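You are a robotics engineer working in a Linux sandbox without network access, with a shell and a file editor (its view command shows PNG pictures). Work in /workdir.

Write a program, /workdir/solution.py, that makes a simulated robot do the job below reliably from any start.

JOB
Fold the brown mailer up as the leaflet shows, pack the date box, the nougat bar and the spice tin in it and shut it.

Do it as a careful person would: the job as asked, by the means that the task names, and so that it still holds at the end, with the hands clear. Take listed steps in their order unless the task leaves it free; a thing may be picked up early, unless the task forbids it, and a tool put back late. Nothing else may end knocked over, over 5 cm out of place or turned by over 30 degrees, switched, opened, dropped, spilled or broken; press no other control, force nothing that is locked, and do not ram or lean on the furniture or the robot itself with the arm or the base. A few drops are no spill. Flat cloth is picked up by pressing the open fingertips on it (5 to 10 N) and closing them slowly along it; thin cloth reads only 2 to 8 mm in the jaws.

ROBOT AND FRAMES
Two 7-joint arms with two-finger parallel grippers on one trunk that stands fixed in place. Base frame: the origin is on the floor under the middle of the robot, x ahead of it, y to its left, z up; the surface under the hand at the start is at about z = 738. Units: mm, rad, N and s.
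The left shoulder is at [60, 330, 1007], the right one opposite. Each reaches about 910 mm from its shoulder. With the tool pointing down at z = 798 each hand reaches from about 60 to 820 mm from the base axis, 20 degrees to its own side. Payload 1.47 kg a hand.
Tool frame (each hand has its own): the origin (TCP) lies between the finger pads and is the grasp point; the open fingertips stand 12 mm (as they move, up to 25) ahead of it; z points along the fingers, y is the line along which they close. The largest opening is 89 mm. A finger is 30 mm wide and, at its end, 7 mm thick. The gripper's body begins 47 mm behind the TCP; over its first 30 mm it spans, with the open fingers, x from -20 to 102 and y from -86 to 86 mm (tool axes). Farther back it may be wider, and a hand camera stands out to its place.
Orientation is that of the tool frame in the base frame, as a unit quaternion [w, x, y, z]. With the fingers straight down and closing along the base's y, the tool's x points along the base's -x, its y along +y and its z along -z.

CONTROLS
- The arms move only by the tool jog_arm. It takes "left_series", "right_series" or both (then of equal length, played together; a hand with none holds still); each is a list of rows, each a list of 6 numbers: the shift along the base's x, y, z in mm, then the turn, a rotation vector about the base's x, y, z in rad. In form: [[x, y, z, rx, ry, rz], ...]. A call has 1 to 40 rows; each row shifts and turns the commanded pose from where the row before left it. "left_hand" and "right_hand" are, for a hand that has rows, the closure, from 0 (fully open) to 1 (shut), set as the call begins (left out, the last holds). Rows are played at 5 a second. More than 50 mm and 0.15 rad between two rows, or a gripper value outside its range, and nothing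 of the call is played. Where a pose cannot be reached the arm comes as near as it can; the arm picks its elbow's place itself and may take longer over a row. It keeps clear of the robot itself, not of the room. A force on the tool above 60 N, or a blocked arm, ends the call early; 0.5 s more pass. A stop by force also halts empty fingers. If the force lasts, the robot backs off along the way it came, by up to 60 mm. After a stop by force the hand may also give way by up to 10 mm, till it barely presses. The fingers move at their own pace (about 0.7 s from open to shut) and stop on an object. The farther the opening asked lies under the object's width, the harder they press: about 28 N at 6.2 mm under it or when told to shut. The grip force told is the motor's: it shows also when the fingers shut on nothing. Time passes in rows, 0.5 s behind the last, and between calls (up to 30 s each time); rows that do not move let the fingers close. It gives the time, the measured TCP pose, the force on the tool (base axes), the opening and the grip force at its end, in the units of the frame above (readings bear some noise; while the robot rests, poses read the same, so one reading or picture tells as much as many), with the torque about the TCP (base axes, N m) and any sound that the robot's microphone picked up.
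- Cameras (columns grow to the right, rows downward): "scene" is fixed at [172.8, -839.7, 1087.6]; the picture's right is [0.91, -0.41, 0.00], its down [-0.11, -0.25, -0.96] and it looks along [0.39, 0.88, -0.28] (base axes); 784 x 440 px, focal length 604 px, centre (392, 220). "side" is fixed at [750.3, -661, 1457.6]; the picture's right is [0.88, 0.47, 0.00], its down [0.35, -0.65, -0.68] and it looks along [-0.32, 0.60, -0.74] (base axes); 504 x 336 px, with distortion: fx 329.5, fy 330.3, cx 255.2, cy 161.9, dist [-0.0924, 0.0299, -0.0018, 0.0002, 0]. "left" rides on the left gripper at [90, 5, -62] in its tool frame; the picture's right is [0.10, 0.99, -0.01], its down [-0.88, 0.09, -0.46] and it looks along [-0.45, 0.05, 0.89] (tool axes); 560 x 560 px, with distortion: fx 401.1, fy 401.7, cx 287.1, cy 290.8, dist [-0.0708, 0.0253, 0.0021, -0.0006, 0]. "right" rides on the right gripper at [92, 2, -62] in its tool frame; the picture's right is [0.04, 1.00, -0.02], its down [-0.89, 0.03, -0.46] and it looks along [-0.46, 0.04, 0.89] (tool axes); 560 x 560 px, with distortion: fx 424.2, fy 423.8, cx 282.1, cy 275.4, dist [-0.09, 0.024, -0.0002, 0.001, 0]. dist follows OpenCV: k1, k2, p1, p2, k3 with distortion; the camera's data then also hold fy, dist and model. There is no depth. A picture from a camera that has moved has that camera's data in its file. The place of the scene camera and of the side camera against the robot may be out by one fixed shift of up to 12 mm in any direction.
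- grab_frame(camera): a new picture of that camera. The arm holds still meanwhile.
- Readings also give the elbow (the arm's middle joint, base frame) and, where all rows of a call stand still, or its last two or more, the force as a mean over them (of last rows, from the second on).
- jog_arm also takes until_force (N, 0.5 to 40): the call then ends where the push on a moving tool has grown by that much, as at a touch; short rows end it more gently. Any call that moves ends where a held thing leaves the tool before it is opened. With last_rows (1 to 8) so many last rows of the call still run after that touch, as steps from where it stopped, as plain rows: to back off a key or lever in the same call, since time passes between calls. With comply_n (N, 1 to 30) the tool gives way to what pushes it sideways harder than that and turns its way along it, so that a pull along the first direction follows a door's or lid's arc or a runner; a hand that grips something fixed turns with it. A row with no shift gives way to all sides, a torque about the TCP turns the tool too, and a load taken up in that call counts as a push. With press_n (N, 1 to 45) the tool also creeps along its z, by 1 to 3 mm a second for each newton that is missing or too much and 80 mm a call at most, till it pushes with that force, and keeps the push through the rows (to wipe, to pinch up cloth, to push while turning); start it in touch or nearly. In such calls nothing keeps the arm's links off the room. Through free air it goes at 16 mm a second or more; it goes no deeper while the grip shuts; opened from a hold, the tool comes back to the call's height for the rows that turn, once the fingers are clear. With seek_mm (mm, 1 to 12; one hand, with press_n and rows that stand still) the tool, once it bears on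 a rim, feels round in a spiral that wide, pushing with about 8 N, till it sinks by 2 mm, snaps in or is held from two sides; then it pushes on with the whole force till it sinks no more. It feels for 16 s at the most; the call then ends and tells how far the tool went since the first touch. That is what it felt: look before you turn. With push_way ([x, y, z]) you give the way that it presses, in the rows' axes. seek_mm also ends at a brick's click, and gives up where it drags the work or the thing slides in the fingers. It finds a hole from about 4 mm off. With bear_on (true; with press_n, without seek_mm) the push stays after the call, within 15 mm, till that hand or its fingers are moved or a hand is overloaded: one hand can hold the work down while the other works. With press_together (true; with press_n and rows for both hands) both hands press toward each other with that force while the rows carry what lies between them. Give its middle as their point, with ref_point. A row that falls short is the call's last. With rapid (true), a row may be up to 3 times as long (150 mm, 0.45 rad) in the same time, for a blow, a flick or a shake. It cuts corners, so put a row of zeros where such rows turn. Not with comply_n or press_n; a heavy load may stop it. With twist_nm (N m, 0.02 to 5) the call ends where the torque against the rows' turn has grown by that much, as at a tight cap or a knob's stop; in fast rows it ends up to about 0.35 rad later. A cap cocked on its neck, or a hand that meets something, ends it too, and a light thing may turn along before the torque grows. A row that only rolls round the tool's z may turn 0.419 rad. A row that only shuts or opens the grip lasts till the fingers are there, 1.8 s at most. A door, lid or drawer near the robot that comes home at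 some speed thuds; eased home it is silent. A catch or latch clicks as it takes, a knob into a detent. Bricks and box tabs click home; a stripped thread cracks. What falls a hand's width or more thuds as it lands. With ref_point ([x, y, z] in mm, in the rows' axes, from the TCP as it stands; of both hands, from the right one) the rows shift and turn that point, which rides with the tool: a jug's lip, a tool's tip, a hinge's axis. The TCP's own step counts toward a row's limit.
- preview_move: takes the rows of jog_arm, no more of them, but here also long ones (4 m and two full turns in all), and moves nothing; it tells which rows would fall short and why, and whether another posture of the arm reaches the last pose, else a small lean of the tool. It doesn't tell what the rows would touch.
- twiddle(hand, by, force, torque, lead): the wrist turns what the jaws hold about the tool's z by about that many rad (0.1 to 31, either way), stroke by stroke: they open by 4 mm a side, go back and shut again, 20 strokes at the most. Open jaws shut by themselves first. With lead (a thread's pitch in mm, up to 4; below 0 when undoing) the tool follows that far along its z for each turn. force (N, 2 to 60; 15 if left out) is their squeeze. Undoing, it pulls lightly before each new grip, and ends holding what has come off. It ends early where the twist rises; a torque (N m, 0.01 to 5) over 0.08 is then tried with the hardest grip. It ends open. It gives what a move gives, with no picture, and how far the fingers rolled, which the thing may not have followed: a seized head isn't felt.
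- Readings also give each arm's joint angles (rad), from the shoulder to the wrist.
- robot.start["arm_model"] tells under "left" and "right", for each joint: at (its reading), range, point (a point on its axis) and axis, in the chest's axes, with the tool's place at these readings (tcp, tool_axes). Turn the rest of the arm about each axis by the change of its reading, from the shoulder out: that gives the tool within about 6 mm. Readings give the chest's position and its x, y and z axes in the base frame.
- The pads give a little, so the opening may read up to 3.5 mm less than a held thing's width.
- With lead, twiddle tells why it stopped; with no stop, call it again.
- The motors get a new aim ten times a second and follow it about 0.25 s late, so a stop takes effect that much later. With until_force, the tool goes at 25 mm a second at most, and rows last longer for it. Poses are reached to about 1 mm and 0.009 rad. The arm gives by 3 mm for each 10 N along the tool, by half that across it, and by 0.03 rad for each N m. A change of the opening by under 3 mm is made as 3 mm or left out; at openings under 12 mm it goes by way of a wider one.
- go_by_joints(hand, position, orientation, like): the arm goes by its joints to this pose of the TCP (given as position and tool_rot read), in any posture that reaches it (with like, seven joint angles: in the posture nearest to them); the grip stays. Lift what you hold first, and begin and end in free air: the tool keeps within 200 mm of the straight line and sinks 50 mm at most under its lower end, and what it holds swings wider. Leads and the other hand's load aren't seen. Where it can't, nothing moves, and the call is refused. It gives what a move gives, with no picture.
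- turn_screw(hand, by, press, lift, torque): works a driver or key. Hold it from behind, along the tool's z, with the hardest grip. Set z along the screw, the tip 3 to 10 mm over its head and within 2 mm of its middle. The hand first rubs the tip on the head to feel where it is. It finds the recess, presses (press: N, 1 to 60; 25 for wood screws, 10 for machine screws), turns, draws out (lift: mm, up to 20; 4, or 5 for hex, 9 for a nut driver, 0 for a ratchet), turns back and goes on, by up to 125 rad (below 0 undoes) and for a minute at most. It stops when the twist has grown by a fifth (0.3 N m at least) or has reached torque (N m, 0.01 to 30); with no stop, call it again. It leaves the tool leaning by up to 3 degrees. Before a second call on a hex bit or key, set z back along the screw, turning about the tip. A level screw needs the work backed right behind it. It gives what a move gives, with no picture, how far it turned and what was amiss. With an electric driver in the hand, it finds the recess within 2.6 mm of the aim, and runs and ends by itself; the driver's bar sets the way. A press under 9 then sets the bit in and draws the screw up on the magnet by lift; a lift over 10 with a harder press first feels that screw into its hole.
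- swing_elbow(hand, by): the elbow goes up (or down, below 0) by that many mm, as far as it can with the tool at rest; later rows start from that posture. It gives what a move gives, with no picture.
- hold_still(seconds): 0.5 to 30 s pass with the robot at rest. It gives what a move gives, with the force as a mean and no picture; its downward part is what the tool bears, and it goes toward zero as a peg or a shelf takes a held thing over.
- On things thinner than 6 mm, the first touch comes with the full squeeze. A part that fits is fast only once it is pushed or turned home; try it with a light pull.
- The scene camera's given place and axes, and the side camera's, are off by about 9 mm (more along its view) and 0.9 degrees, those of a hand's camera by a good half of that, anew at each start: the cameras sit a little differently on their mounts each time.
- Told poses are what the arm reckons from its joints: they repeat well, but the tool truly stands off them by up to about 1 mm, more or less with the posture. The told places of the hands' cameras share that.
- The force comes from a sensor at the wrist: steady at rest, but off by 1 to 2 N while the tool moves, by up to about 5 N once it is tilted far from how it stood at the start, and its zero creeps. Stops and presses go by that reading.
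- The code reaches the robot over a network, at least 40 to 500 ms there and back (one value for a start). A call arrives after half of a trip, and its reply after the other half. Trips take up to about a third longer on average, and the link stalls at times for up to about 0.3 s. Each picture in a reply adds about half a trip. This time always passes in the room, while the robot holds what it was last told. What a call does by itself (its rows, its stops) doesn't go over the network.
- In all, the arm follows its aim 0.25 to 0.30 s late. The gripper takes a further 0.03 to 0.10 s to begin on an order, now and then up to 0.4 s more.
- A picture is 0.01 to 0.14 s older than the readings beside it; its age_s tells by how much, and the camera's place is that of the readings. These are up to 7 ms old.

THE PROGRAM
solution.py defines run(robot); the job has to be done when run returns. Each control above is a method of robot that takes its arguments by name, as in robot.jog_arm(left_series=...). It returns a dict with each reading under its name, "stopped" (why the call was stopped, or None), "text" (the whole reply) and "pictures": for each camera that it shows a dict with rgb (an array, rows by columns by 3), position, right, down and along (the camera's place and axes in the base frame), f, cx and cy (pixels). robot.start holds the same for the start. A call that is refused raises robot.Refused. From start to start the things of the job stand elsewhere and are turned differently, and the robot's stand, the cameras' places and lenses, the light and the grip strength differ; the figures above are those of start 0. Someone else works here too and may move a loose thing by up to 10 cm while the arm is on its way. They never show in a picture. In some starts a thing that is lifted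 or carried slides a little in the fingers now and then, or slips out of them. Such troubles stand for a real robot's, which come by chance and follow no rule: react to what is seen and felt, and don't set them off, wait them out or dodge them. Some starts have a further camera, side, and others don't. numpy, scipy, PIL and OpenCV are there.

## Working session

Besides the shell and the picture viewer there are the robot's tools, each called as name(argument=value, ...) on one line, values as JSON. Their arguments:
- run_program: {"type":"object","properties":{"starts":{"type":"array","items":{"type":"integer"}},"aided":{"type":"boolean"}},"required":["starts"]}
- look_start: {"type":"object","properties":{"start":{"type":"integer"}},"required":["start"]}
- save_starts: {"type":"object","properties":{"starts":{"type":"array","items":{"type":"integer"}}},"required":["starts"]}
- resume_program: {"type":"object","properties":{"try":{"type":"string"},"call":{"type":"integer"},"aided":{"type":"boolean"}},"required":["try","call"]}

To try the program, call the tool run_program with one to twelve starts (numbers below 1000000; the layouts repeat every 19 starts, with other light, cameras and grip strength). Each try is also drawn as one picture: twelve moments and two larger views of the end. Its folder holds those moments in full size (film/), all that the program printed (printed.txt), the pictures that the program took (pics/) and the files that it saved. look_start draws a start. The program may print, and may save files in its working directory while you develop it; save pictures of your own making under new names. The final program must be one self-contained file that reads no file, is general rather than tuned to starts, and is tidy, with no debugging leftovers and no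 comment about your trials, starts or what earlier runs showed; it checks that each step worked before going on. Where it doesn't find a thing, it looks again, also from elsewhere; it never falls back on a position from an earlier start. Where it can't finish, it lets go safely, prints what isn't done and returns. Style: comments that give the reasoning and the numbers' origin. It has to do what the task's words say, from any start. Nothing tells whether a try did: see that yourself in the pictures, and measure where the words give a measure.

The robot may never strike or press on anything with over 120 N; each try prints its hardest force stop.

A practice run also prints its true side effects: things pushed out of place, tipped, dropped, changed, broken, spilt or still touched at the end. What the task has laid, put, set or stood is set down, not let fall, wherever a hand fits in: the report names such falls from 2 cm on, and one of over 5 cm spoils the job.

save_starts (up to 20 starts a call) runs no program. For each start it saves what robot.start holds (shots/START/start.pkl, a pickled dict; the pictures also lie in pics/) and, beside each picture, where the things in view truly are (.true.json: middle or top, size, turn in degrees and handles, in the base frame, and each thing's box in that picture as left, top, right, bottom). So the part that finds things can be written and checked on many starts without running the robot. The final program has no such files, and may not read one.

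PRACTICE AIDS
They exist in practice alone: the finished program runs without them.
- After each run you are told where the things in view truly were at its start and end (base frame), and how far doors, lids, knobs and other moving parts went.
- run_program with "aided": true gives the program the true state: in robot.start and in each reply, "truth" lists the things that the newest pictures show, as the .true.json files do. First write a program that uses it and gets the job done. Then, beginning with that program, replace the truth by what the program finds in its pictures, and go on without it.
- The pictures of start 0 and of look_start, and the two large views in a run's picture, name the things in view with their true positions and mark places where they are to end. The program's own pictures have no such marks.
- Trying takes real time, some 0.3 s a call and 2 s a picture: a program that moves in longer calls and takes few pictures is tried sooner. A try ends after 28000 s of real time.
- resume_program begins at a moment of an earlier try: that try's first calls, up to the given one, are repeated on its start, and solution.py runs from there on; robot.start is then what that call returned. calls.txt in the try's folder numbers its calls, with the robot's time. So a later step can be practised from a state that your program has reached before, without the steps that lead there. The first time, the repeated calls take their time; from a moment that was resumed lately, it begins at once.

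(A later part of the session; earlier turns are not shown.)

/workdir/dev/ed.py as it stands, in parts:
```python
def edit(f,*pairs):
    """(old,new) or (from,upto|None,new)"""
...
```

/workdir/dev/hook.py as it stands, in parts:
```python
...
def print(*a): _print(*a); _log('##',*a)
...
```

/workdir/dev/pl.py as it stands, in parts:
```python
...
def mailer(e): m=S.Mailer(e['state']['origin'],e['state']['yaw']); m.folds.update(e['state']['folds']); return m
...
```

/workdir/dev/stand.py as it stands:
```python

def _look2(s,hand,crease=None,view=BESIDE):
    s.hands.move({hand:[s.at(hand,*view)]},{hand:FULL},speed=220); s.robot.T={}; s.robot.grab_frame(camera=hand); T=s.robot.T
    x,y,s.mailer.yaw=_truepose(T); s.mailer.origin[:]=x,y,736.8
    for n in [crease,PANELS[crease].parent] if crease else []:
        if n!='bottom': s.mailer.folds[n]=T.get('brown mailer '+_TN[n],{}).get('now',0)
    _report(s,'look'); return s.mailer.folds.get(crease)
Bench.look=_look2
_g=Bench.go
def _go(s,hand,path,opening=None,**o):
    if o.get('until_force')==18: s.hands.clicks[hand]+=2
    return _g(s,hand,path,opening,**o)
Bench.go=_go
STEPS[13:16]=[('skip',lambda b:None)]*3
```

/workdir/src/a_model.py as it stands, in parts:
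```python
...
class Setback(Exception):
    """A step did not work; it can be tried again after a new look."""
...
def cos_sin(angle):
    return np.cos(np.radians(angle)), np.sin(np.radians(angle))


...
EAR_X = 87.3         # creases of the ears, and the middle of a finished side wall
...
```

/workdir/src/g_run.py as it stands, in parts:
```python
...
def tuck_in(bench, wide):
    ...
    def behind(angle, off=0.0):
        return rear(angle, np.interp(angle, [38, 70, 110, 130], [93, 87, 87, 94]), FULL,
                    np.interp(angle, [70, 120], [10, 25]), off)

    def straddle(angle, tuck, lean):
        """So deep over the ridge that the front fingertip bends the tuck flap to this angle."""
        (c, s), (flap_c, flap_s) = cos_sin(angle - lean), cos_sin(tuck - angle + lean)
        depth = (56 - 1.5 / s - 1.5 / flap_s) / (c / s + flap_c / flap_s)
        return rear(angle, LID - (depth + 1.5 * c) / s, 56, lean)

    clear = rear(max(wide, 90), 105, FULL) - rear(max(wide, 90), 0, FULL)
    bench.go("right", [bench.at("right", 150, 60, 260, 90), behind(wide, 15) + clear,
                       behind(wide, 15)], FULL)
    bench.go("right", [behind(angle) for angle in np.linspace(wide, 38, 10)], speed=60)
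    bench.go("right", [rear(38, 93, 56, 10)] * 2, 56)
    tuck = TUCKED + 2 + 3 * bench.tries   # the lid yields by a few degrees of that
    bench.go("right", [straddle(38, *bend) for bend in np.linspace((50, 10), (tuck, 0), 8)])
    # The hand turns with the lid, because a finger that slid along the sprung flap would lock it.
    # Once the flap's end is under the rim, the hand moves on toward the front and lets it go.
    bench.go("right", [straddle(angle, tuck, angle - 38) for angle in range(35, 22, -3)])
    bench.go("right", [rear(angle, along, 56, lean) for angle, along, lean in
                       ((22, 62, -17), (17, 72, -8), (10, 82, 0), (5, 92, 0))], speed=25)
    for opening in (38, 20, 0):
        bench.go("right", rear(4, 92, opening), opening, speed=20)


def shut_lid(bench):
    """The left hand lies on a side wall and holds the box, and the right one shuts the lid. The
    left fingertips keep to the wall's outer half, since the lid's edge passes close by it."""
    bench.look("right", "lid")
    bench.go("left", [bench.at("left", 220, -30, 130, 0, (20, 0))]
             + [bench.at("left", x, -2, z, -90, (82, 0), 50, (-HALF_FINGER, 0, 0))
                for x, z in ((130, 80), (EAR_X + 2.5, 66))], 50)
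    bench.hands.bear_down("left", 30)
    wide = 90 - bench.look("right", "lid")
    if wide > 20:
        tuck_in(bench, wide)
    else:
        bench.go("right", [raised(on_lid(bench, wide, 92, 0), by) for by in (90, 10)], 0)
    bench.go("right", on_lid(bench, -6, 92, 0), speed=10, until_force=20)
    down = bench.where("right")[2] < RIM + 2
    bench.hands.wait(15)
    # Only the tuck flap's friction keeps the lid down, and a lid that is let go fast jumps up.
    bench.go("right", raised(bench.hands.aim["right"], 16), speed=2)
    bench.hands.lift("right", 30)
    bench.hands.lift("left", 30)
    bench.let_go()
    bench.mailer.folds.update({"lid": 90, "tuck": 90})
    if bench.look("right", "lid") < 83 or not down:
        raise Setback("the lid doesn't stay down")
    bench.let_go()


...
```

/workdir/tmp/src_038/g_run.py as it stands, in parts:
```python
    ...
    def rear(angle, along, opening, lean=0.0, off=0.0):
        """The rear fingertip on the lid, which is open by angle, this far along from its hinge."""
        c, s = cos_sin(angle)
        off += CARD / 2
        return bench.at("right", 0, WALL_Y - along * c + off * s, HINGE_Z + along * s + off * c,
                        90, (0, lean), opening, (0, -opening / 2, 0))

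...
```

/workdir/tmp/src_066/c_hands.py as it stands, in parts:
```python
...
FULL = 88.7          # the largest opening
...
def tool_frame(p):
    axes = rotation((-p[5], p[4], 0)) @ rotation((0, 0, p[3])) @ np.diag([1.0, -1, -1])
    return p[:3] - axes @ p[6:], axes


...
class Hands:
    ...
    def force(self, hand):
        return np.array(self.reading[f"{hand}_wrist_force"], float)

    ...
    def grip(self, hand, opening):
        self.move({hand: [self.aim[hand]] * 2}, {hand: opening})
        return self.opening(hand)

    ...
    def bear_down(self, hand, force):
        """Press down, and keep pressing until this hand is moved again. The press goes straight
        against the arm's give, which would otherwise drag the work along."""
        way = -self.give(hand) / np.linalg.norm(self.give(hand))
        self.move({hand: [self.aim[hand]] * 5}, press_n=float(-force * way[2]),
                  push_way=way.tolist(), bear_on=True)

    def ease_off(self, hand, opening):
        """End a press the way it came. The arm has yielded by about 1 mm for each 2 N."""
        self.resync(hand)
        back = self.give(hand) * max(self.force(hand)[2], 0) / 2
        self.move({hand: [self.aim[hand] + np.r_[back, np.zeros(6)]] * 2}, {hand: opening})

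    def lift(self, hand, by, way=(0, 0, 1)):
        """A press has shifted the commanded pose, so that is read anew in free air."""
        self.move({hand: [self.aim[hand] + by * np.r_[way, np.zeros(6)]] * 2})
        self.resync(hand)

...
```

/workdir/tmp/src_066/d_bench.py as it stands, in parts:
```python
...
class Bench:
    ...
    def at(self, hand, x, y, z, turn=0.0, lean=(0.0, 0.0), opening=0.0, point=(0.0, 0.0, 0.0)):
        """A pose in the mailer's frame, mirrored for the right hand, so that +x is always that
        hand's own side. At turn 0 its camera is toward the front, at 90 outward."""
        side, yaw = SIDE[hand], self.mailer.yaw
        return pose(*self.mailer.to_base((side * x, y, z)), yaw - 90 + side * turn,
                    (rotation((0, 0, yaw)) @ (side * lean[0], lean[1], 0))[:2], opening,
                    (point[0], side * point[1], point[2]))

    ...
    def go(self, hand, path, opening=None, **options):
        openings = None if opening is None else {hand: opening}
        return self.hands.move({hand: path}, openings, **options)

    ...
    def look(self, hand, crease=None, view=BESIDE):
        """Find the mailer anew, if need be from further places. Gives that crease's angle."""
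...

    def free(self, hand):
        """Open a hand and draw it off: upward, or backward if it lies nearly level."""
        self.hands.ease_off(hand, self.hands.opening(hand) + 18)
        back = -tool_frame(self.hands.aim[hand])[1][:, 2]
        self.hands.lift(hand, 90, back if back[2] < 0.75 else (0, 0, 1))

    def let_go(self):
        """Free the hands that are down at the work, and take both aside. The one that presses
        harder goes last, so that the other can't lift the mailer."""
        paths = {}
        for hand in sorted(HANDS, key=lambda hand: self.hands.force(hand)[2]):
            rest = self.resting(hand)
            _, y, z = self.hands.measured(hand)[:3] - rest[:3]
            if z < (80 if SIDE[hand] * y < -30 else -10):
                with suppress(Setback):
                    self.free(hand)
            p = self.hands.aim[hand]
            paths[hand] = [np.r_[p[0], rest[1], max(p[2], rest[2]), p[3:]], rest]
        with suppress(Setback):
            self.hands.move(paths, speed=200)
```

View /workdir/tmp/c.png

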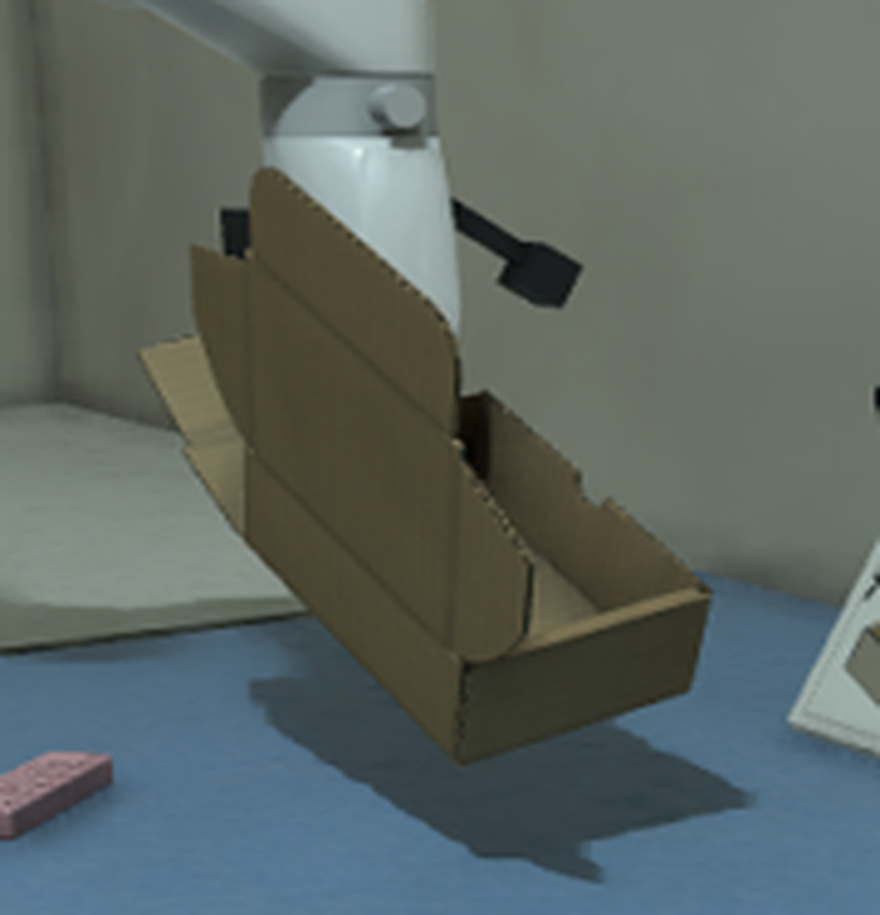

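```bash
cd /workdir; python - <<'E'
import sys; sys.path.insert(0,'dev')
from ed import edit
s=open('src/d_bench.py').read()
a=s.index('    def free('); b=s.index('    def let_go')
new='''    def free(self, hand):
        """Open a hand and draw it off: upward, or backward if it lies nearly level. Ears spring
        against the opened jaws, so that the mailer could rise with them and jam there. Jaws that
        have room along the mailer therefore go on opening as they rise clear of its side flap."""
        opening = self.hands.opening(hand) + 18
        self.hands.ease_off(hand, opening)
        _, across, back = -tool_frame(self.hands.aim[hand])[1].T
        way, rise = back if back[2] < 0.75 else (0, 0, 1), 90
        if abs(across[:2] @ cos_sin(self.mailer.yaw)) > 0.9 and 19.5 < opening < 26:
            for opening in (39, 61):
                self.hands.lift(hand, 16, way)
                self.hands.grip(hand, opening)
                rise -= 16
        self.hands.lift(hand, rise, way)

'''
open('src/d_bench.py','w').write(s[:a]+new+s[b:])
E
dev/st 066_start50 16 0 200; dev/st 066_start50 16 1 200 | cut -c1-170 | head -24
```

```text
== 16 shut the lid (try 0) call 630 t1225
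 631 shut_lid:1648/look t1229 R[-150.2 0.4 256.9]F[-1 0 1]w88.8/0.1 
@632 look [498.1 18.2 744.3 84.7]  sh[0.78 0.78 0.78 0.78] F=89 B=89 L=-38 T=58 LW=94 RW=92
 633 shut_lid:1649 t1235 L[88.3 -2.8 81.5]F[0 -0 -0]w50.4/0.1 
 634 shut_lid:1652/bear_down t1236 L[90.2 1.2 55.2]F[2 -0 1]w50.8/0.5 
 635 shut_lid:1653/look t1238 R[-150.2 -0.2 256.9]F[-1 0 1]w88.8/0.2 
@636 look [496.7 15.8 744.3 85.1]  sh[0.72 0.77 0.72 0.77] F=89 B=89 L=-36 T=58 LW=94 RW=92
 637 tuck_in:1630 t1242 R[0.2 84.1 143.2]F[-1 -0 1]w88.8/0.1 
 638 tuck_in:1632 t1246 R[0.0 -58.6 126.3]F[-1 1 3]w88.8/0.6 
 639 tuck_in:1633 t1247 R[1.1 -40.6 131.8]F[-2 4 13]w64.7/16 
 640 tuck_in:1635 t1250 R[-0.7 -18.6 103.1]F[-1 -0 3]w56.4/1.2 stopped in row 7 (right hand): the held thing left the tool
 641 tuck_in:1635 t1251 R[0.2 -12.9 101.6]F[-4 -0 17]w56.8/1.7 
 642 tuck_in:1638 t1253 R[0.3 -17.2 87.1]F[-6 2 25]w59.1/10 
 643 tuck_in:1639 t1256 R[4.8 -58.3 99.2]F[-5 12 46]w63.2/21 
 644 tuck_in:1642 t1257 R[4.9 -54.1 100.2]F[-4 7 45]w61.2/17 
 645 tuck_in:1642 t1259 R[4.7 -47.5 100.4]F[-4 5 44]w57.2/16 
 646 tuck_in:1642 t1260 R[5.0 -41.8 100.8]F[-4 0 44]w56.8/13 
 647 shut_lid:1658 t1262 R[4.1 -45.1 101.5]F[-3 2 5]w55.6/15 stops so far: 1, the hardest at 62 N | stopped in row 9 (right hand): the force on the tool passed its limit at 62 N (the readings are from
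## Setback while trying to shut the lid: stopped in row 9 (right hand): the force on the tool passed its limit at 62 N (the readings are from after the stop); the commanded pose is now the measured on
 648 ease_off:578 t1263 L[99.6 0.5 41.0]F[1 0 -0]w68.4/0.1 R[4.7 -44.8 101.6]F[-3 2 6]w55.2/13 stops so far: 1, the hardest at 62 N
 649 free:700/lift t1265 L[188.8 1.6 54.3]F[1 0 0]w68.4/0 R[5.0 -44.8 101.6]F[-2 2 5]w55.2/13 stops so far: 1, the hardest at 62 N
 650 ease_off:578 t1266 R[5.8 -46.7 107.1]F[-2 -1 2]w73.6/0.3 stops so far: 1, the hardest at 62 N
 651 free:700/lift t1267 R[5.8 -46.5 197.1]F[-1 0 0]w73.2/0.2 stops so far: 1, the hardest at 62 N
 652 let_go:715 t1274 L[234.0 -33.7 155.8]F[-0 -0 0]w68.4/0 R[-224.6 -73.7 157.2]F[-1 0 1]w73.2/0 stops so far: 1, the hardest at 62 N
== 16 shut the lid (try 1) call 652 t1274
 653 shut_lid:1648/look t1277 R[-149.8 -0.3 257.6]F[-1 -0 0]w88.8/0 stops so far: 1, the hardest at 62 N
 655 shut_lid:1648/look t1279 R[-159.5 -39.9 297.3]F[-1 0 1]w88.8/0 stops so far: 1, the hardest at 62 N
@656 look [572.7 12.3 744.3 85.7]  sh[0.07 0.19 0.07 0.05 0.06 0.04 0.41 0.91] F=89 B=89 L=4 T=58 LW=94 RW=92
 657 shut_lid:1649 t1285 L[87.9 -2.2 80.8]F[1 0 0]w50.4/0 stops so far: 1, the hardest at 62 N
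 658 shut_lid:1652/bear_down t1288 L[87.8 -1.9 73.9]F[2 2 27]w50.1/0 stops so far: 1, the hardest at 62 N
 659 shut_lid:1653/look t1289 L[87.9 -1.8 73.9]F[2 2 29]w50.4/0.2 R[-150.1 0.1 257.9]F[-0 0 1]w88.8/0.1 stops so far: 1, the hardest at 62 N
@660 look [573.5 13.1 744.3 85.1]  sh[0.97 0.97 0.97 0.97] F=89 B=89 L=4 T=58 LW=94 RW=92
 661 tuck_in:1630 t1293 L[87.0 -0.3 73.9]F[2 2 30]w50.4/0.1 R[-0.3 23.7 159.4]F[-1 -0 1]w88.8/0 stops so far: 1, the hardest at 62 N
 662 tuck_in:1632 t1296 L[87.0 -0.2 73.9]F[2 2 30]w50.4/0 R[0.1 -59.6 127.0]F[-1 2 1]w88.8/0.3 stops so far: 1, the hardest at 62 N
 663 tuck_in:1633 t1297 L[86.9 -0.3 73.9]F[2 1 29]w50.4/0.3 R[0.1 -44.3 124.5]F[-0 0 2]w56.0/0.2 stops so far: 1, the hardest at 62 N
 664 tuck_in:1635 t1299 L[86.9 -0.2 73.9]F[2 2 30]w50.4/0.2 R[-0.2 -11.5 93.0]F[-1 -4 4]w57.2/2.8 stops so far: 1, the hardest at 62 N
 665 tuck_in:1638 t1300 L[86.9 -0.2 73.9]F[2 2 30]w50.4/0 R[0.1 -15.6 74.8]F[-2 -2 3]w57.2/1.9 stops so far: 1, the hardest at 62 N
 666 tuck_in:1639 t1303 L[86.9 -0.3 73.9]F[2 1 29]w50.4/0.3 R[0.0 -63.3 70.0]F[-1 1 3]w55.6/0.9 stops so far: 1, the hardest at 62 N
 667 tuck_in:1642 t1304 L[86.9 -0.3 73.9]F[2 2 30]w50.4/0.2 R[0.3 -55.5 67.9]F[-1 -0 1]w38.4/0 stops so far: 1, the hardest at 62 N
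 668 tuck_in:1642 t1306 L[86.9 -0.4 73.9]F[2 2 29]w50.4/0.5 R[0.1 -45.9 68.1]F[-1 -0 1]w19.6/0.1 stops so far: 1, the hardest at 62 N
 669 tuck_in:1642 t1307 L[86.9 -0.4 73.9]F[2 1 29]w50.4/0.1 R[0.2 -35.9 68.3]F[-1 -0 0]w0.0/17 stops so far: 1, the hardest at 62 N
 670 shut_lid:1658 t1309 L[86.9 -0.3 73.9]F[2 1 29]w50.4/0 R[0.3 -35.9 56.7]F[-2 2 8]w0.0/15 stops so far: 1, the hardest at 62 N
 671 shut_lid:1660/wait t1325 L[86.9 -0.3 73.9]F[2 1 29]w50.4/0.3 R[0.3 -36.0 56.7]F[-2 2 8]w0.0/15 stops so far: 1, the hardest at 62 N
 672 shut_lid:1662 t1334 L[86.8 -0.5 73.9]F[2 1 29]w50.4/0.1 R[0.4 -36.4 68.1]F[-1 -0 1]w0.0/17 stops so far: 1, the hardest at 62 N
 673 shut_lid:1663/lift t1335 L[86.8 -0.5 73.9]F[2 1 29]w50.4/0.2 R[-0.2 -35.7 98.0]F[-1 -0 1]w0.0/18 stops so far: 1, the hardest at 62 N
 674 shut_lid:1664/lift t1336 L[87.8 3.1 86.7]F[1 0 0]w50.1/0 stops so far: 1, the hardest at 62 N
 675 ease_off:578 t1337 L[91.4 3.2 87.3]F[1 0 0]w68.0/0 stops so far: 1, the hardest at 62 N
 676 free:700/lift t1338 L[180.6 4.0 100.2]F[1 0 0]w68.0/0.1 stops so far: 1, the hardest at 62 N
```

```bash
cd /workdir; python - <<'E'
import glob,re,collections,numpy as np
D=collections.defaultdict(list)
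for f in sorted(glob.glob('runs/0[56][2468]_*/log.txt')):
    mx=0
    L=open(f).read().split('\n')
    for i,l in enumerate(L):
        m=re.match(r' *\d+ (\w+):\d+/bear_down t\d+ (.*)',l)
        if m:
            fz=[int(x.split()[2]) for x in re.findall(r'F\[([^\]]*)\]',m[2])]
            D[m[1]].append(max(fz))
            if m[1]=='shut_lid' and f[5:8]>='062':
                nxt=[x for x in L[i:i+4] if x.startswith('@')][0]; prv=[x for x in L[i-3:i] if x.startswith('@')][0]
                print(f[5:17],m[2][:40],prv[5:56],'|',nxt[10:56])
        m=re.match(r' *\d+ tuck_in:\d+ .*R\[[^\]]*\]F\[([^\]]*)\]',l)
        if m: mx=max(mx,np.linalg.norm([int(x) for x in m[1].split()]))
    if f[5:8]=='066': print('   tuck max',round(mx))
for k,v in D.items(): print(k,len(v),sorted(v)[:6],max(v))
E
```

```text
062_start13/ L[87.6 -0.5 75.7]F[2 2 30]w50.8/1.1  look [501.4 13.7 743.4 91.9] err[-1.0 -0.6 0.4] sh[ | [501.2 13.3 743.4 92.0] err[-1.1 -1.0 0.5] sh[
062_start15/ L[88.2 -0.7 73.3]F[1 3 30]w50.5/1.3  look [518.7 12.1 746.9 84.8] err[-0.3 0.7 0.5] sh[0 | [518.7 11.4 746.9 84.8] err[-0.6 0.5 0.6] sh[0
062_start16/ L[84.9 -1.7 75.0]F[-1 3 30]w50.8/0.3  look [508.1 23.9 737.6 90.8] err[0.4 -0.1 -0.1] sh[ | [508.4 23.2 737.6 90.5] err[0.6 -0.9 -0.2] sh[
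062_start16/ L[87.5 -1.9 75.0]F[0 3 30]w50.0/0.6  look [514.1 31.7 737.6 90.1] err[1.8 -0.3 -0.2] sh[ | [514.1 31.5 737.6 89.8] err[1.7 -0.8 -0.5] sh[
062_start20/ L[87.8 -0.5 73.4]F[4 2 31]w50.3/1.4  look [496.5 18.4 745.4 85.4] err[0.5 1.1 -0.1] sh[0 | [496.6 18.6 745.4 85.3] err[0.4 1.2 -0.3] sh[0
062_start21/ L[87.5 0.2 73.6]F[0 -2 27]w50.5/1.7  look [507.7 19.4 734.9 91.4] err[-0.3 0.7 0.1] sh[0 | [508.6 18.7 734.9 92.3] err[0.0 0.6 0.1] sh[0.
062_start24/ L[87.8 1.1 74.9]F[2 2 30]w51.3/1.7  look [504.0 14.5 739.8 88.0] err[-0.7 0.5 0.2] sh[0 | [504.4 14.2 739.8 87.9] err[-0.2 -0.2 0.2] sh[
062_start29/ L[86.2 0.3 74.0]F[0 -0 29]w50.0/0  look [512.1 25.6 742.5 89.9] err[-0.9 0.6 -0.1] sh[ | [513.9 23.9 742.5 90.5] err[-0.4 0.3 -0.2] sh[
062_start36/ L[87.6 -1.0 73.1]F[2 2 30]w49.9/1.1  look [512.0 23.9 740.2 86.0] err[1.0 1.3 -0.8] sh[0 | [511.9 23.0 740.2 85.8] err[0.9 0.7 -0.5] sh[0Traceback (most recent call last):
  File "<stdin>", line 9, in <module>
ValueError: invalid literal for int() with base 10: '28.8'
```

```bash
cd /workdir; python - <<'E'
import glob,re,collections,numpy as np
D=collections.defaultdict(list)
for f in sorted(glob.glob('runs/0[56][2468]_*/log.txt')):
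    mx=0
    L=open(f).read().split('\n')
    for i,l in enumerate(L):
        m=re.match(r' *\d+ (\w+):\d+/bear_down t\d+ (.*)',l)
        if m:
            fz=[float(x.split()[2]) for x in re.findall(r'F\[([^\]]*)\]',m[2])]
            D[m[1]].append(max(fz))
            if m[1]=='shut_lid' and f[5:8]=='066':
                nxt=[x for x in L[i:i+4] if x.startswith('@')][0]; prv=[x for x in L[i-3:i] if x.startswith('@')][0]
                print(f[5:17],m[2][:40],prv[10:36],'|',nxt[10:36])
        m=re.match(r' *\d+ tuck_in:\d+ .*R\[[^\]]*\]F\[([^\]]*)\]',l)
        if m: mx=max(mx,np.linalg.norm([float(x) for x in m[1].split()]))
    if f[5:8]=='066': print('   tuck max',round(mx))
for k,v in D.items(): print(k,len(v),sorted(v)[:6],max(v))
E
dev/st 066_start46 16 0 120 | head -6; grep -h -B1 'shut_lid.*bear_down' runs/058_start12/log.txt | cut -c1-110; grep -n "EAR_X.*66" runs/058_start12/solution.py
```

```text
   tuck max 0
066_start41/ L[87.2 -0.7 73.3]F[4 3 30]w50.3/1.1  [506.9 36.8 737.4 90.2]  s | [506.9 35.9 737.4 90.0]  s
   tuck max 5
066_start44/ L[87.7 0.6 72.8]F[3 4 28]w50.1/0 stops s [503.1 39.6 732.2 87.4]  s | [503.1 39.2 732.2 87.3]  s
   tuck max 5
066_start46/ L[88.5 -1.6 73.8]F[4 2 28]w50.9/0.3  [518.6 17.6 732.3 82.8]  s | [519.2 16.6 732.3 83.0]  s
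   tuck max 6
   tuck max 0
066_start49/ L[87.2 -2.1 75.6]F[3 3 30]w50.4/1.4  [502.7 17.9 738.4 86.4]  s | [502.4 17.5 738.4 86.8]  s
   tuck max 5
066_start50/ L[90.2 1.2 55.2]F[2 -0 1]w50.8/0.5  [498.1 18.2 744.3 84.7]  s | [496.7 15.8 744.3 85.1]  s
066_start50/ L[87.8 -1.9 73.9]F[2 2 27]w50.1/0 stops  [572.7 12.3 744.3 85.7]  s | [573.5 13.1 744.3 85.1]  s
   tuck max 48
066_start54/ L[88.5 -1.4 74.0]F[2 4 30]w50.4/1.5  [504.4 16.2 737.7 87.0]  s | [504.5 15.5 737.7 87.0]  s
   tuck max 6
   tuck max 0
roll_inner_wall 1 [14.0] 14.0
hold_down 133 [26.0, 26.0, 26.0, 26.0, 26.0, 26.0] 33.0
raise_outer_wall 68 [11.0, 11.0, 12.0, 12.0, 12.0, 13.0] 22.0
hold_front 44 [16.0, 16.0, 16.0, 17.0, 17.0, 17.0] 22.0
shut_lid 26 [1.0, 27.0, 27.0, 28.0, 28.0, 28.0] 31.0
x 1 [28.8] 28.8
hold_mid 4 [26.4, 26.8, 27.3, 27.4] 27.4
== 16 shut the lid (try 0) call 549 t1206
 550 shut_lid:1648/look t1210 R[-148.7 1.7 257.4]F[-0 -0 -1]w88.3/0 
@551 look [518.6 17.6 732.3 82.8]  sh[0.88 0.88 0.88 0.88] F=89 B=89 L=-38 T=58 LW=92 RW=92
 552 shut_lid:1649 t1216 L[89.3 -1.7 80.1]F[1 -1 -1]w50.4/0 
 553 shut_lid:1652/bear_down t1218 L[88.5 -1.6 73.8]F[4 2 28]w50.9/0.3 
 554 shut_lid:1653/look t1220 L[88.5 -1.8 73.7]F[4 3 31]w51.2/1.1 R[-149.4 1.4 257.7]F[0 -1 -0]w88.3/0 
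 619 shut_lid:1615 t1434 L[82.5 -3.0 80.9]F[1 -1 -0]w49.6/0 
 620 shut_lid:1618/bear_down t1436 L[82.0 -2.1 74.9]F[3 3 31]w50.0/1.2 
--
 644 shut_lid:1615 t1499 L[83.6 -2.2 80.7]F[1 -1 0]w49.6/0.1 
 645 shut_lid:1618/bear_down t1501 L[83.9 -1.5 74.9]F[3 3 31]w50.0/0.9 
--
 672 shut_lid:1615 t1568 L[83.6 -2.0 81.4]F[1 -1 0]w49.6/0.2 
 673 shut_lid:1618/bear_down t1570 L[83.2 -0.2 74.7]F[3 4 31]w50.4/1.9 
```

```bash
cd /workdir; python - <<'E'
import sys; sys.path.insert(0,'dev')
from ed import edit
edit('c_hands.py',('''                  push_way=way.tolist(), bear_on=True)
''','''                  push_way=way.tolist(), bear_on=True)
        if self.force(hand)[2] < force / 2:
            raise Setback(f"the {hand} hand missed what it was to hold down")
'''))
edit('g_run.py',
('''    clear = rear(max(wide, 90), 105, FULL)''','''    def go(path, opening=None, **options):
        bench.go("right", path, opening, **options)
        if np.linalg.norm(bench.hands.force("right")) > 14:   # the creases resist with up to 6 N
            raise Setback("the lid is jammed")

    clear = rear(max(wide, 90), 105, FULL)'''),
('''    bench.go("right", [bench.at("right", 150, 60, 260, 90), behind(wide, 15) + clear,
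                       behind(wide, 15)], FULL)
    bench.go("right", [behind(angle) for angle in np.linspace(wide, 38, 10)], speed=60)
    bench.go("right", [rear(38, 93, 56, 10)] * 2, 56)
''','''    go([bench.at("right", 150, 60, 260, 90), behind(wide, 15) + clear, behind(wide, 15)], FULL)
    go([behind(angle) for angle in np.linspace(wide, 38, 10)], speed=60)
    go([rear(38, 93, 56, 10)] * 2, 56)
'''),
('''    bench.go("right", [straddle(38, *bend)''','''    go([straddle(38, *bend)'''),
('''    bench.go("right", [straddle(angle, tuck, angle - 38) for angle in range(35, 22, -3)])
    bench.go("right", [rear(angle, along, 56, lean) for angle, along, lean in
                       ((22, 62, -17), (17, 72, -8), (10, 82, 0), (5, 92, 0))], speed=25)
    for opening in (38, 20, 0):
        bench.go("right", rear(4, 92, opening), opening, speed=20)
''','''    go([straddle(angle, tuck, angle - 38) for angle in range(35, 22, -3)])
    go([rear(angle, along, 56, lean) for angle, along, lean in
        ((22, 62, -17), (17, 72, -8), (10, 82, 0), (5, 92, 0))], speed=25)
    for opening in (38, 20, 0):
        go(rear(4, 92, opening), opening, speed=20)
'''),
('''left fingertips keep to the wall's outer half, since the lid's edge passes close by it."""
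    bench.look("right", "lid")
''','''left fingertips keep to the wall's outer half, since the lid's edge passes close by it."""
    bench.look("right", "lid")
    bench.look("left")
'''),
('(EAR_X + 2.5, 66)','(EAR_X + 1, 66)'))
E
grep -h "^@" runs/062_start*/log.txt | grep -E "L=-" | awk '{print}' | head -0
python - <<'E'
import glob,re,numpy as np,collections
# look errors of the finished tray, by hand and view
D=collections.defaultdict(list)
for f in glob.glob('/workdir/runs/0[56][248]_*/log.txt'):
    if '064' in f: continue
    L=open(f).read().split('\n'); step=0
    for i,l in enumerate(L):
        if l.startswith('== '): step=int(l.split()[1])
        m=re.search(r'err\[([^\]]*)\]',l)
        if l.startswith('@') and m and step>=13:
            p=re.match(r' *\d+ (\w+):\d+/look t\d+ .*?([LR])\[(-?\d+)[^ ]* [^ ]* 25',L[i-1])
            if p: D[(p[1],p[2])].append([float(x) for x in m[1].split()])
for k,v in sorted(D.items()):
    v=np.array(v); print(k,len(v),v.mean(0).round(2),v.std(0).round(2),abs(v).max(0))
E
```

```text
('put_in', 'L') 65 [ 0.32 -0.61  0.31] [0.93 0.84 0.54] [2.3 2.4 1.3]
('put_in', 'R') 34 [ 0.1   0.63 -0.16] [1.11 0.7  0.5 ] [2.1 1.8 1.5]
('seen_in_box', 'L') 25 [0.87 0.9  0.12] [0.73 0.84 0.29] [1.8 2.4 0.9]
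('seen_in_box', 'R') 40 [ 0.93 -0.28  0.14] [0.64 0.53 0.4 ] [1.8 2.  1.1]
('shut_lid', 'R') 57 [ 0.31  0.4  -0.19] [0.83 0.57 0.34] [2.  1.5 0.8]
```

```bash
cd /workdir; python - <<'E'
import sys; sys.path.insert(0,'dev')
from ed import edit
edit('g_run.py',('''    bench.look("right", "lid")
    bench.look("left")
''','''    bench.look("right", "lid")
'''))
E
grep -n "def go(path" -A3 src/g_run.py; grep -n "missed what" src/c_hands.py; dev/ss 3 16 | grep -E "^##|^==|Setback|!" | cut -c1-170 | head -50
```

```text
124:    def go(path, opening=None, **options):
125-        bench.go("right", path, opening, **options)
126-        if np.linalg.norm(bench.hands.force("right")) > 14:   # the creases resist with up to 6 N
127-            raise Setback("the lid is jammed")
175:            raise Setback(f"the {hand} hand missed what it was to hold down")
Setback while trying to fold the right side wall: the side wall's tabs didn't click home
== 3 lift the lid's edge (try 0) call 0 t0
== 4 lift the front wall's edge (try 0) call 17 t43
== 5 fold up the front and the back wall (try 0) call 30 t76
 37 sweep_front:1184 t92 L[172.0 6.3 6.9]F[-1 -1 27]w89.1 R[30.0 -137.0 10.0]   rIK!39
 38 sweep_front:1185 t95 L[172.7 7.3 6.4]F[1 1 26]w89.1 R[30.2 -46.9 35.8]F[0 -3 4]  R+pad/FW:8 R-pad/FW:1 rIK!4
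 40 sweep_front:1187 t98 L[172.5 7.3 6.1]F[0 1 25]w89.1 R[30.0 -125.0 130.0]  R+pad/FW:3 rIK!48
 41 fold:1106/rest t103 L[172.4 7.6 5.5]F[0 1 24]w89.0 R[-228.1 -51.8 150.0]   rIK!8
== 6 fold in the right ears (try 0) call 55 t135
== 7 fold in the left ears (try 0) call 80 t187
== 8 raise the left outer wall (try 0) call 105 t238
== 9 fold the right side wall (try 0) call 134 t286
## Setback while trying to fold the right side wall: the side wall's tabs didn't click home
## dev stop
## end t364 real 59 cpu 60
```

```bash
cd /workdir; sed -i 's/until_force.)==18/until_force'"'"')==25/' dev/stand.py; dev/mk; cp -r src tmp/src_077; python -c "import solution"
```

```text
(no output)
```

run_program(starts=[57,75,66,58,59,62,64,71,74,67])

```text
start 57: the program ran to its end; ended at 1424 s after 633 calls; force stops 0; side effects: none; picture: runs/077_start57/film.png
truly, at the start (base frame, mm): brown mailer middle [526.0, -83.0, 740.0], turned 13.0 degrees; date box middle [646.0, 200.0, 747.0], turned -87.0 degrees; brown mailer inside top [525.0, -79.0, 741.0], turned 13.0 degrees; nougat bar middle [544.0, -395.0, 747.0], turned -104.0 degrees; spice tin middle [423.0, -280.0, 748.0], turned 29.0 degrees; brown mailer left lid wing middle [390.0, 60.0, 740.0], turned to 0.0 degrees (shut 90.0, open 0.0); brown mailer left back ear middle [398.0, -26.0, 740.0], turned to 0.0 degrees (shut 90.0, open 0.0); brown mailer front wall middle [545.0, -166.0, 740.0], turned to 0.0 degrees (shut 90.0, open 0.0); brown mailer lid middle [488.0, 82.0, 740.0], turned to -0.0 degrees (shut 90.0, open 0.0); brown mailer left front ear middle [436.0, -190.0, 740.0], turned to -0.0 degrees (shut 90.0, open 0.0); brown mailer back wall middle [507.0, 0.0, 740.0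], turned to -0.0 degrees (shut 90.0, open 0.0); brown mailer tuck flap middle [470.0, 160.0, 740.0], turned to -0.0 degrees (shut 90.0, open 0.0); brown mailer left outer wall middle [409.0, -110.0, 740.0], turned to -0.0 degrees (shut 90.0, open 0.0); brown mailer right front ear middle [654.0, -140.0, 740.0], turned to -0.0 degrees (shut 90.0, open 0.0); brown mailer left wall top middle [378.0, -117.0, 740.0], turned to -0.0 degrees (shut 90.0, open 0.0); brown mailer left inner wall middle [347.0, -124.0, 740.0], turned to 0.0 degrees (shut 90.0, open 0.0)
truly, at the end (base frame, mm): brown mailer middle [510.0, 25.0, 740.0], turned 89.0 degrees; date box middle [484.0, 22.0, 750.0], turned -90.0 degrees; brown mailer inside top [506.0, 25.0, 741.0], turned 89.0 degrees; nougat bar middle [531.0, 25.0, 750.0], turned -91.0 degrees; spice tin middle [499.0, 24.0, 769.0], turned 29.0 degrees; brown mailer left wall top middle [510.0, -63.0, 798.0], turned to 89.0 degrees (shut 90.0, open 0.0); brown mailer right wall top middle [511.0, 113.0, 798.0], turned to 90.0 degrees (shut 90.0, open 0.0); brown mailer left front ear middle [542.0, -63.0, 768.0], turned to 89.5 degrees (shut 90.0, open 0.0); brown mailer left outer wall middle [510.0, -66.0, 769.0], turned to 89.5 degrees (shut 90.0, open 0.0); brown mailer right front ear middle [543.0, 112.0, 768.0], turned to 89.5 degrees (shut 90.0, open 0.0); brown mailer right outer wall middle [511.0, 116.0, 769.0], turned to 89.5 degrees (shut 90.0, open 0.0); brown mailer left lid wing middle [509.0, -55.0, 774.0], turned to 89.9 degrees (shut 90.0, open 0.0); brown mailer left inner wall middle [510.0, -59.0, 770.0], turned to 90.3 degrees (shut 90.0, open 0.0); brown mailer right lid wing middle [511.0, 105.0,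 774.0], turned to 89.7 degrees (shut 90.0, open 0.0); brown mailer right inner wall middle [511.0, 109.0, 769.0], turned to 89.3 degrees (shut 90.0, open 0.0); brown mailer right back ear middle [480.0, 113.0, 767.0], turned to 89.5 degrees (shut 90.0, open 0.0)
truly, parts that move: brown mailer left lid wing turns from 90 (shut) to 0 (open) degrees: 0 at the start, 0 to 151.5 on the way, 89.9 at the end; brown mailer left back ear turns from 90 (shut) to 0 (open) degrees: 0 at the start, 0 to 151.4 on the way, 89.5 at the end; brown mailer front wall turns from 90 (shut) to 0 (open) degrees: 0 at the start, 0 to 124 on the way, 89.3 at the end; brown mailer lid turns from 90 (shut) to 0 (open) degrees: -0 at the start, -72.2 to 91.3 on the way, 91.3 at the end; brown mailer left front ear turns from 90 (shut) to 0 (open) degrees: -0 at the start, -0.7 to 155.8 on the way, 89.5 at the end; brown mailer back wall turns from 90 (shut) to 0 (open) degrees: -0 at the start, -0 to 129.5 on the way, 90.4 at the end; brown mailer tuck flap turns from 90 (shut) to 0 (open) degrees: -0 at the start, -0.4 to 113.6 on the way, 88.2 at the end; brown mailer left outer wall turns from 90 (shut) to 0 (open) degrees: -0 at the start, -0 to 90.4 on the way, 89.5 at the end
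The mailer is folded, packed and shut.

start 75: the program ran to its end; ended at 392 s after 204 calls; force stops 0; side effects: none; picture: runs/077_start75/film.png
truly, at the start (base frame, mm): brown mailer middle [476.0, -28.0, 750.0], turned -84.0 degrees; date box middle [698.0, 354.0, 758.0], turned -34.0 degrees; brown mailer inside top [480.0, -28.0, 752.0], turned -84.0 degrees; nougat bar middle [491.0, -304.0, 757.0], turned -77.0 degrees; spice tin middle [816.0, -224.0, 757.0], turned -133.0 degrees; brown mailer right front ear middle [405.0, -149.0, 750.0], turned to -0.0 degrees (shut 90.0, open 0.0); brown mailer right wall top middle [493.0, -179.0, 750.0], turned to 0.0 degrees (shut 90.0, open 0.0); brown mailer right inner wall middle [497.0, -211.0, 750.0], turned to 0.0 degrees (shut 90.0, open 0.0); brown mailer right outer wall middle [490.0, -147.0, 750.0], turned to -0.0 degrees (shut 90.0, open 0.0); brown mailer front wall middle [392.0, -37.0, 750.0], turned to 0.0 degrees (shut 90.0, open 0.0); brown mailer right back ear middle [573.0, -130.0, 750.0], turned to 0.0 degrees (shut 90.0, open 0.0); brown mailer left inner wall middle [456.0, 155.0, 750.0], turned to 0.0 degrees (shut 90.0, open 0.0); brown mailer left wall top middle [460.0, 123.0, 750.0], turned to 0.0 degrees (shut 90.0, open 0.0); brown mailer left outer wall middle [463.0, 91.0, 750.0], turned to -0.0 degrees (shut 90.0, open 0.0); brown mailer left front ear middle [380.0, 74.0, 750.0], turned to -0.0 degrees (shut 90.0, open 0.0); brown mailer back wall middle [562.0, -19.0, 750.0], turned to -0.0 degrees (shut 90.0, open 0.0)
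truly, at the end (base frame, mm): brown mailer middle [517.0, 2.0, 762.0], turned 87.0 degrees; date box middle [698.0, 354.0, 758.0], turned -34.0 degrees; brown mailer inside top [513.0, 2.0, 763.0], turned 87.0 degrees; nougat bar middle [492.0, -340.0, 757.0], turned 0.0 degrees; spice tin middle [712.0, -259.0, 757.0], turned -88.0 degrees; brown mailer right inner wall middle [527.0, 186.0, 764.0], turned to 0.0 degrees (shut 90.0, open 0.0); brown mailer left inner wall middle [508.0, -182.0, 764.0], turned to 0.0 degrees (shut 90.0, open 0.0); brown mailer left front ear middle [589.0, -114.0, 791.0], turned to -0.8 degrees (shut 90.0, open 0.0); brown mailer right wall top middle [525.0, 154.0, 763.0], turned to 0.0 degrees (shut 90.0, open 0.0); brown mailer left wall top middle [509.0, -150.0, 763.0], turned to 0.0 degrees (shut 90.0, open 0.0); brown mailer right front ear middle [600.0, 110.0, 791.0], turned to -0.9 degrees (shut 90.0, open 0.0); brown mailer left outer wall middle [511.0, -118.0, 763.0], turned to 1.0 degrees (shut 90.0, open 0.0); brown mailer right outer wall middle [523.0, 122.0, 763.0], turned to 1.0 degrees (shut 90.0, open 0.0); brown mailer right back ear middle [440.0, 119.0, 750.0], turned to 0.1 degrees (shut 90.0, open 0.0); brown mailer left back ear middle [429.0, -106.0, 750.0], turned to 0.3 degrees (shut 90.0, open 0.0); brown mailer front wall middle [595.0, -2.0, 792.0], turned to 25.6 degrees (shut 90.0, open 0.0)
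truly, parts that move: brown mailer right front ear turns from 90 (shut) to 0 (open) degrees: -0 at the start, -0.9 to -0 on the way, -0.9 at the end; brown mailer right wall top turns from 90 (shut) to 0 (open) degrees: 0 at the start, 0 to 0 on the way, 0 at the end; brown mailer right inner wall turns from 90 (shut) to 0 (open) degrees: 0 at the start, 0 to 0 on the way, 0 at the end; brown mailer right outer wall turns from 90 (shut) to 0 (open) degrees: -0 at the start, -0 to 2.3 on the way, 1 at the end; brown mailer front wall turns from 90 (shut) to 0 (open) degrees: 0 at the start, 0 to 25.6 on the way, 25.6 at the end; brown mailer right back ear turns from 90 (shut) to 0 (open) degrees: 0 at the start, 0 to 0.1 on the way, 0.1 at the end; brown mailer left inner wall turns from 90 (shut) to 0 (open) degrees: 0 at the start, 0 to 0 on the way, 0 at the end; brown mailer left wall top turns from 90 (shut) to 0 (open) degrees: 0 at the start, 0 to 0 on the way, 0 at the end
Setback while trying to lift the front wall's edge: the mailer doesn't show as it should
Setback while trying to lift the front wall's edge: the mailer doesn't show as it should
Setback while trying to lift the front wall's edge: the mailer doesn't show as it should
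Setback while trying to lift the front wall's edge: the mailer doesn't show as it should
Not done: lift the front wall's edge; fold up the front and the back wall; fold in the right ears; fold in the left ears; raise the left outer wall; fold the right side wall; fold the left side wall; fold the tuck flap and the left wing; fold the right wing and lean the lid back; pack the date box; pack the nougat bar; pack the spice tin; shut the lid

start 66: the program ran to its end; ended at 1439 s after 636 calls; force stops 0; side effects: none; picture: runs/077_start66/film.png
truly, at the start (base frame, mm): brown mailer middle [534.0, 62.0, 745.0], turned -148.0 degrees; date box middle [629.0, -299.0, 752.0], turned -144.0 degrees; brown mailer inside top [536.0, 58.0, 746.0], turned -148.0 degrees; nougat bar middle [401.0, 281.0, 752.0], turned -136.0 degrees; spice tin middle [453.0, -292.0, 752.0], turned 148.0 degrees; brown mailer front wall middle [488.0, 134.0, 745.0], turned to 0.0 degrees (shut 90.0, open 0.0); brown mailer right front ear middle [394.0, 73.0, 745.0], turned to -0.0 degrees (shut 90.0, open 0.0); brown mailer right outer wall middle [433.0, -3.0, 745.0], turned to -0.0 degrees (shut 90.0, open 0.0); brown mailer left front ear middle [584.0, 193.0, 745.0], turned to -0.0 degrees (shut 90.0, open 0.0); brown mailer right lid wing middle [540.0, -136.0, 745.0], turned to 0.0 degrees (shut 90.0, open 0.0); brown mailer right wall top middle [405.0, -20.0, 745.0], turned to 0.0 degrees (shut 90.0, open 0.0); brown mailer right back ear middle [484.0, -70.0, 745.0], turned to 0.0 degrees (shut 90.0, open 0.0); brown mailer right inner wall middle [379.0, -37.0, 745.0], turned to 0.0 degrees (shut 90.0, open 0.0); brown mailer left outer wall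 middle [635.0, 126.0, 745.0], turned to -0.0 degrees (shut 90.0, open 0.0); brown mailer back wall middle [580.0, -11.0, 745.0], turned to -0.0 degrees (shut 90.0, open 0.0); brown mailer left wall top middle [663.0, 143.0, 745.0], turned to 0.0 degrees (shut 90.0, open 0.0)
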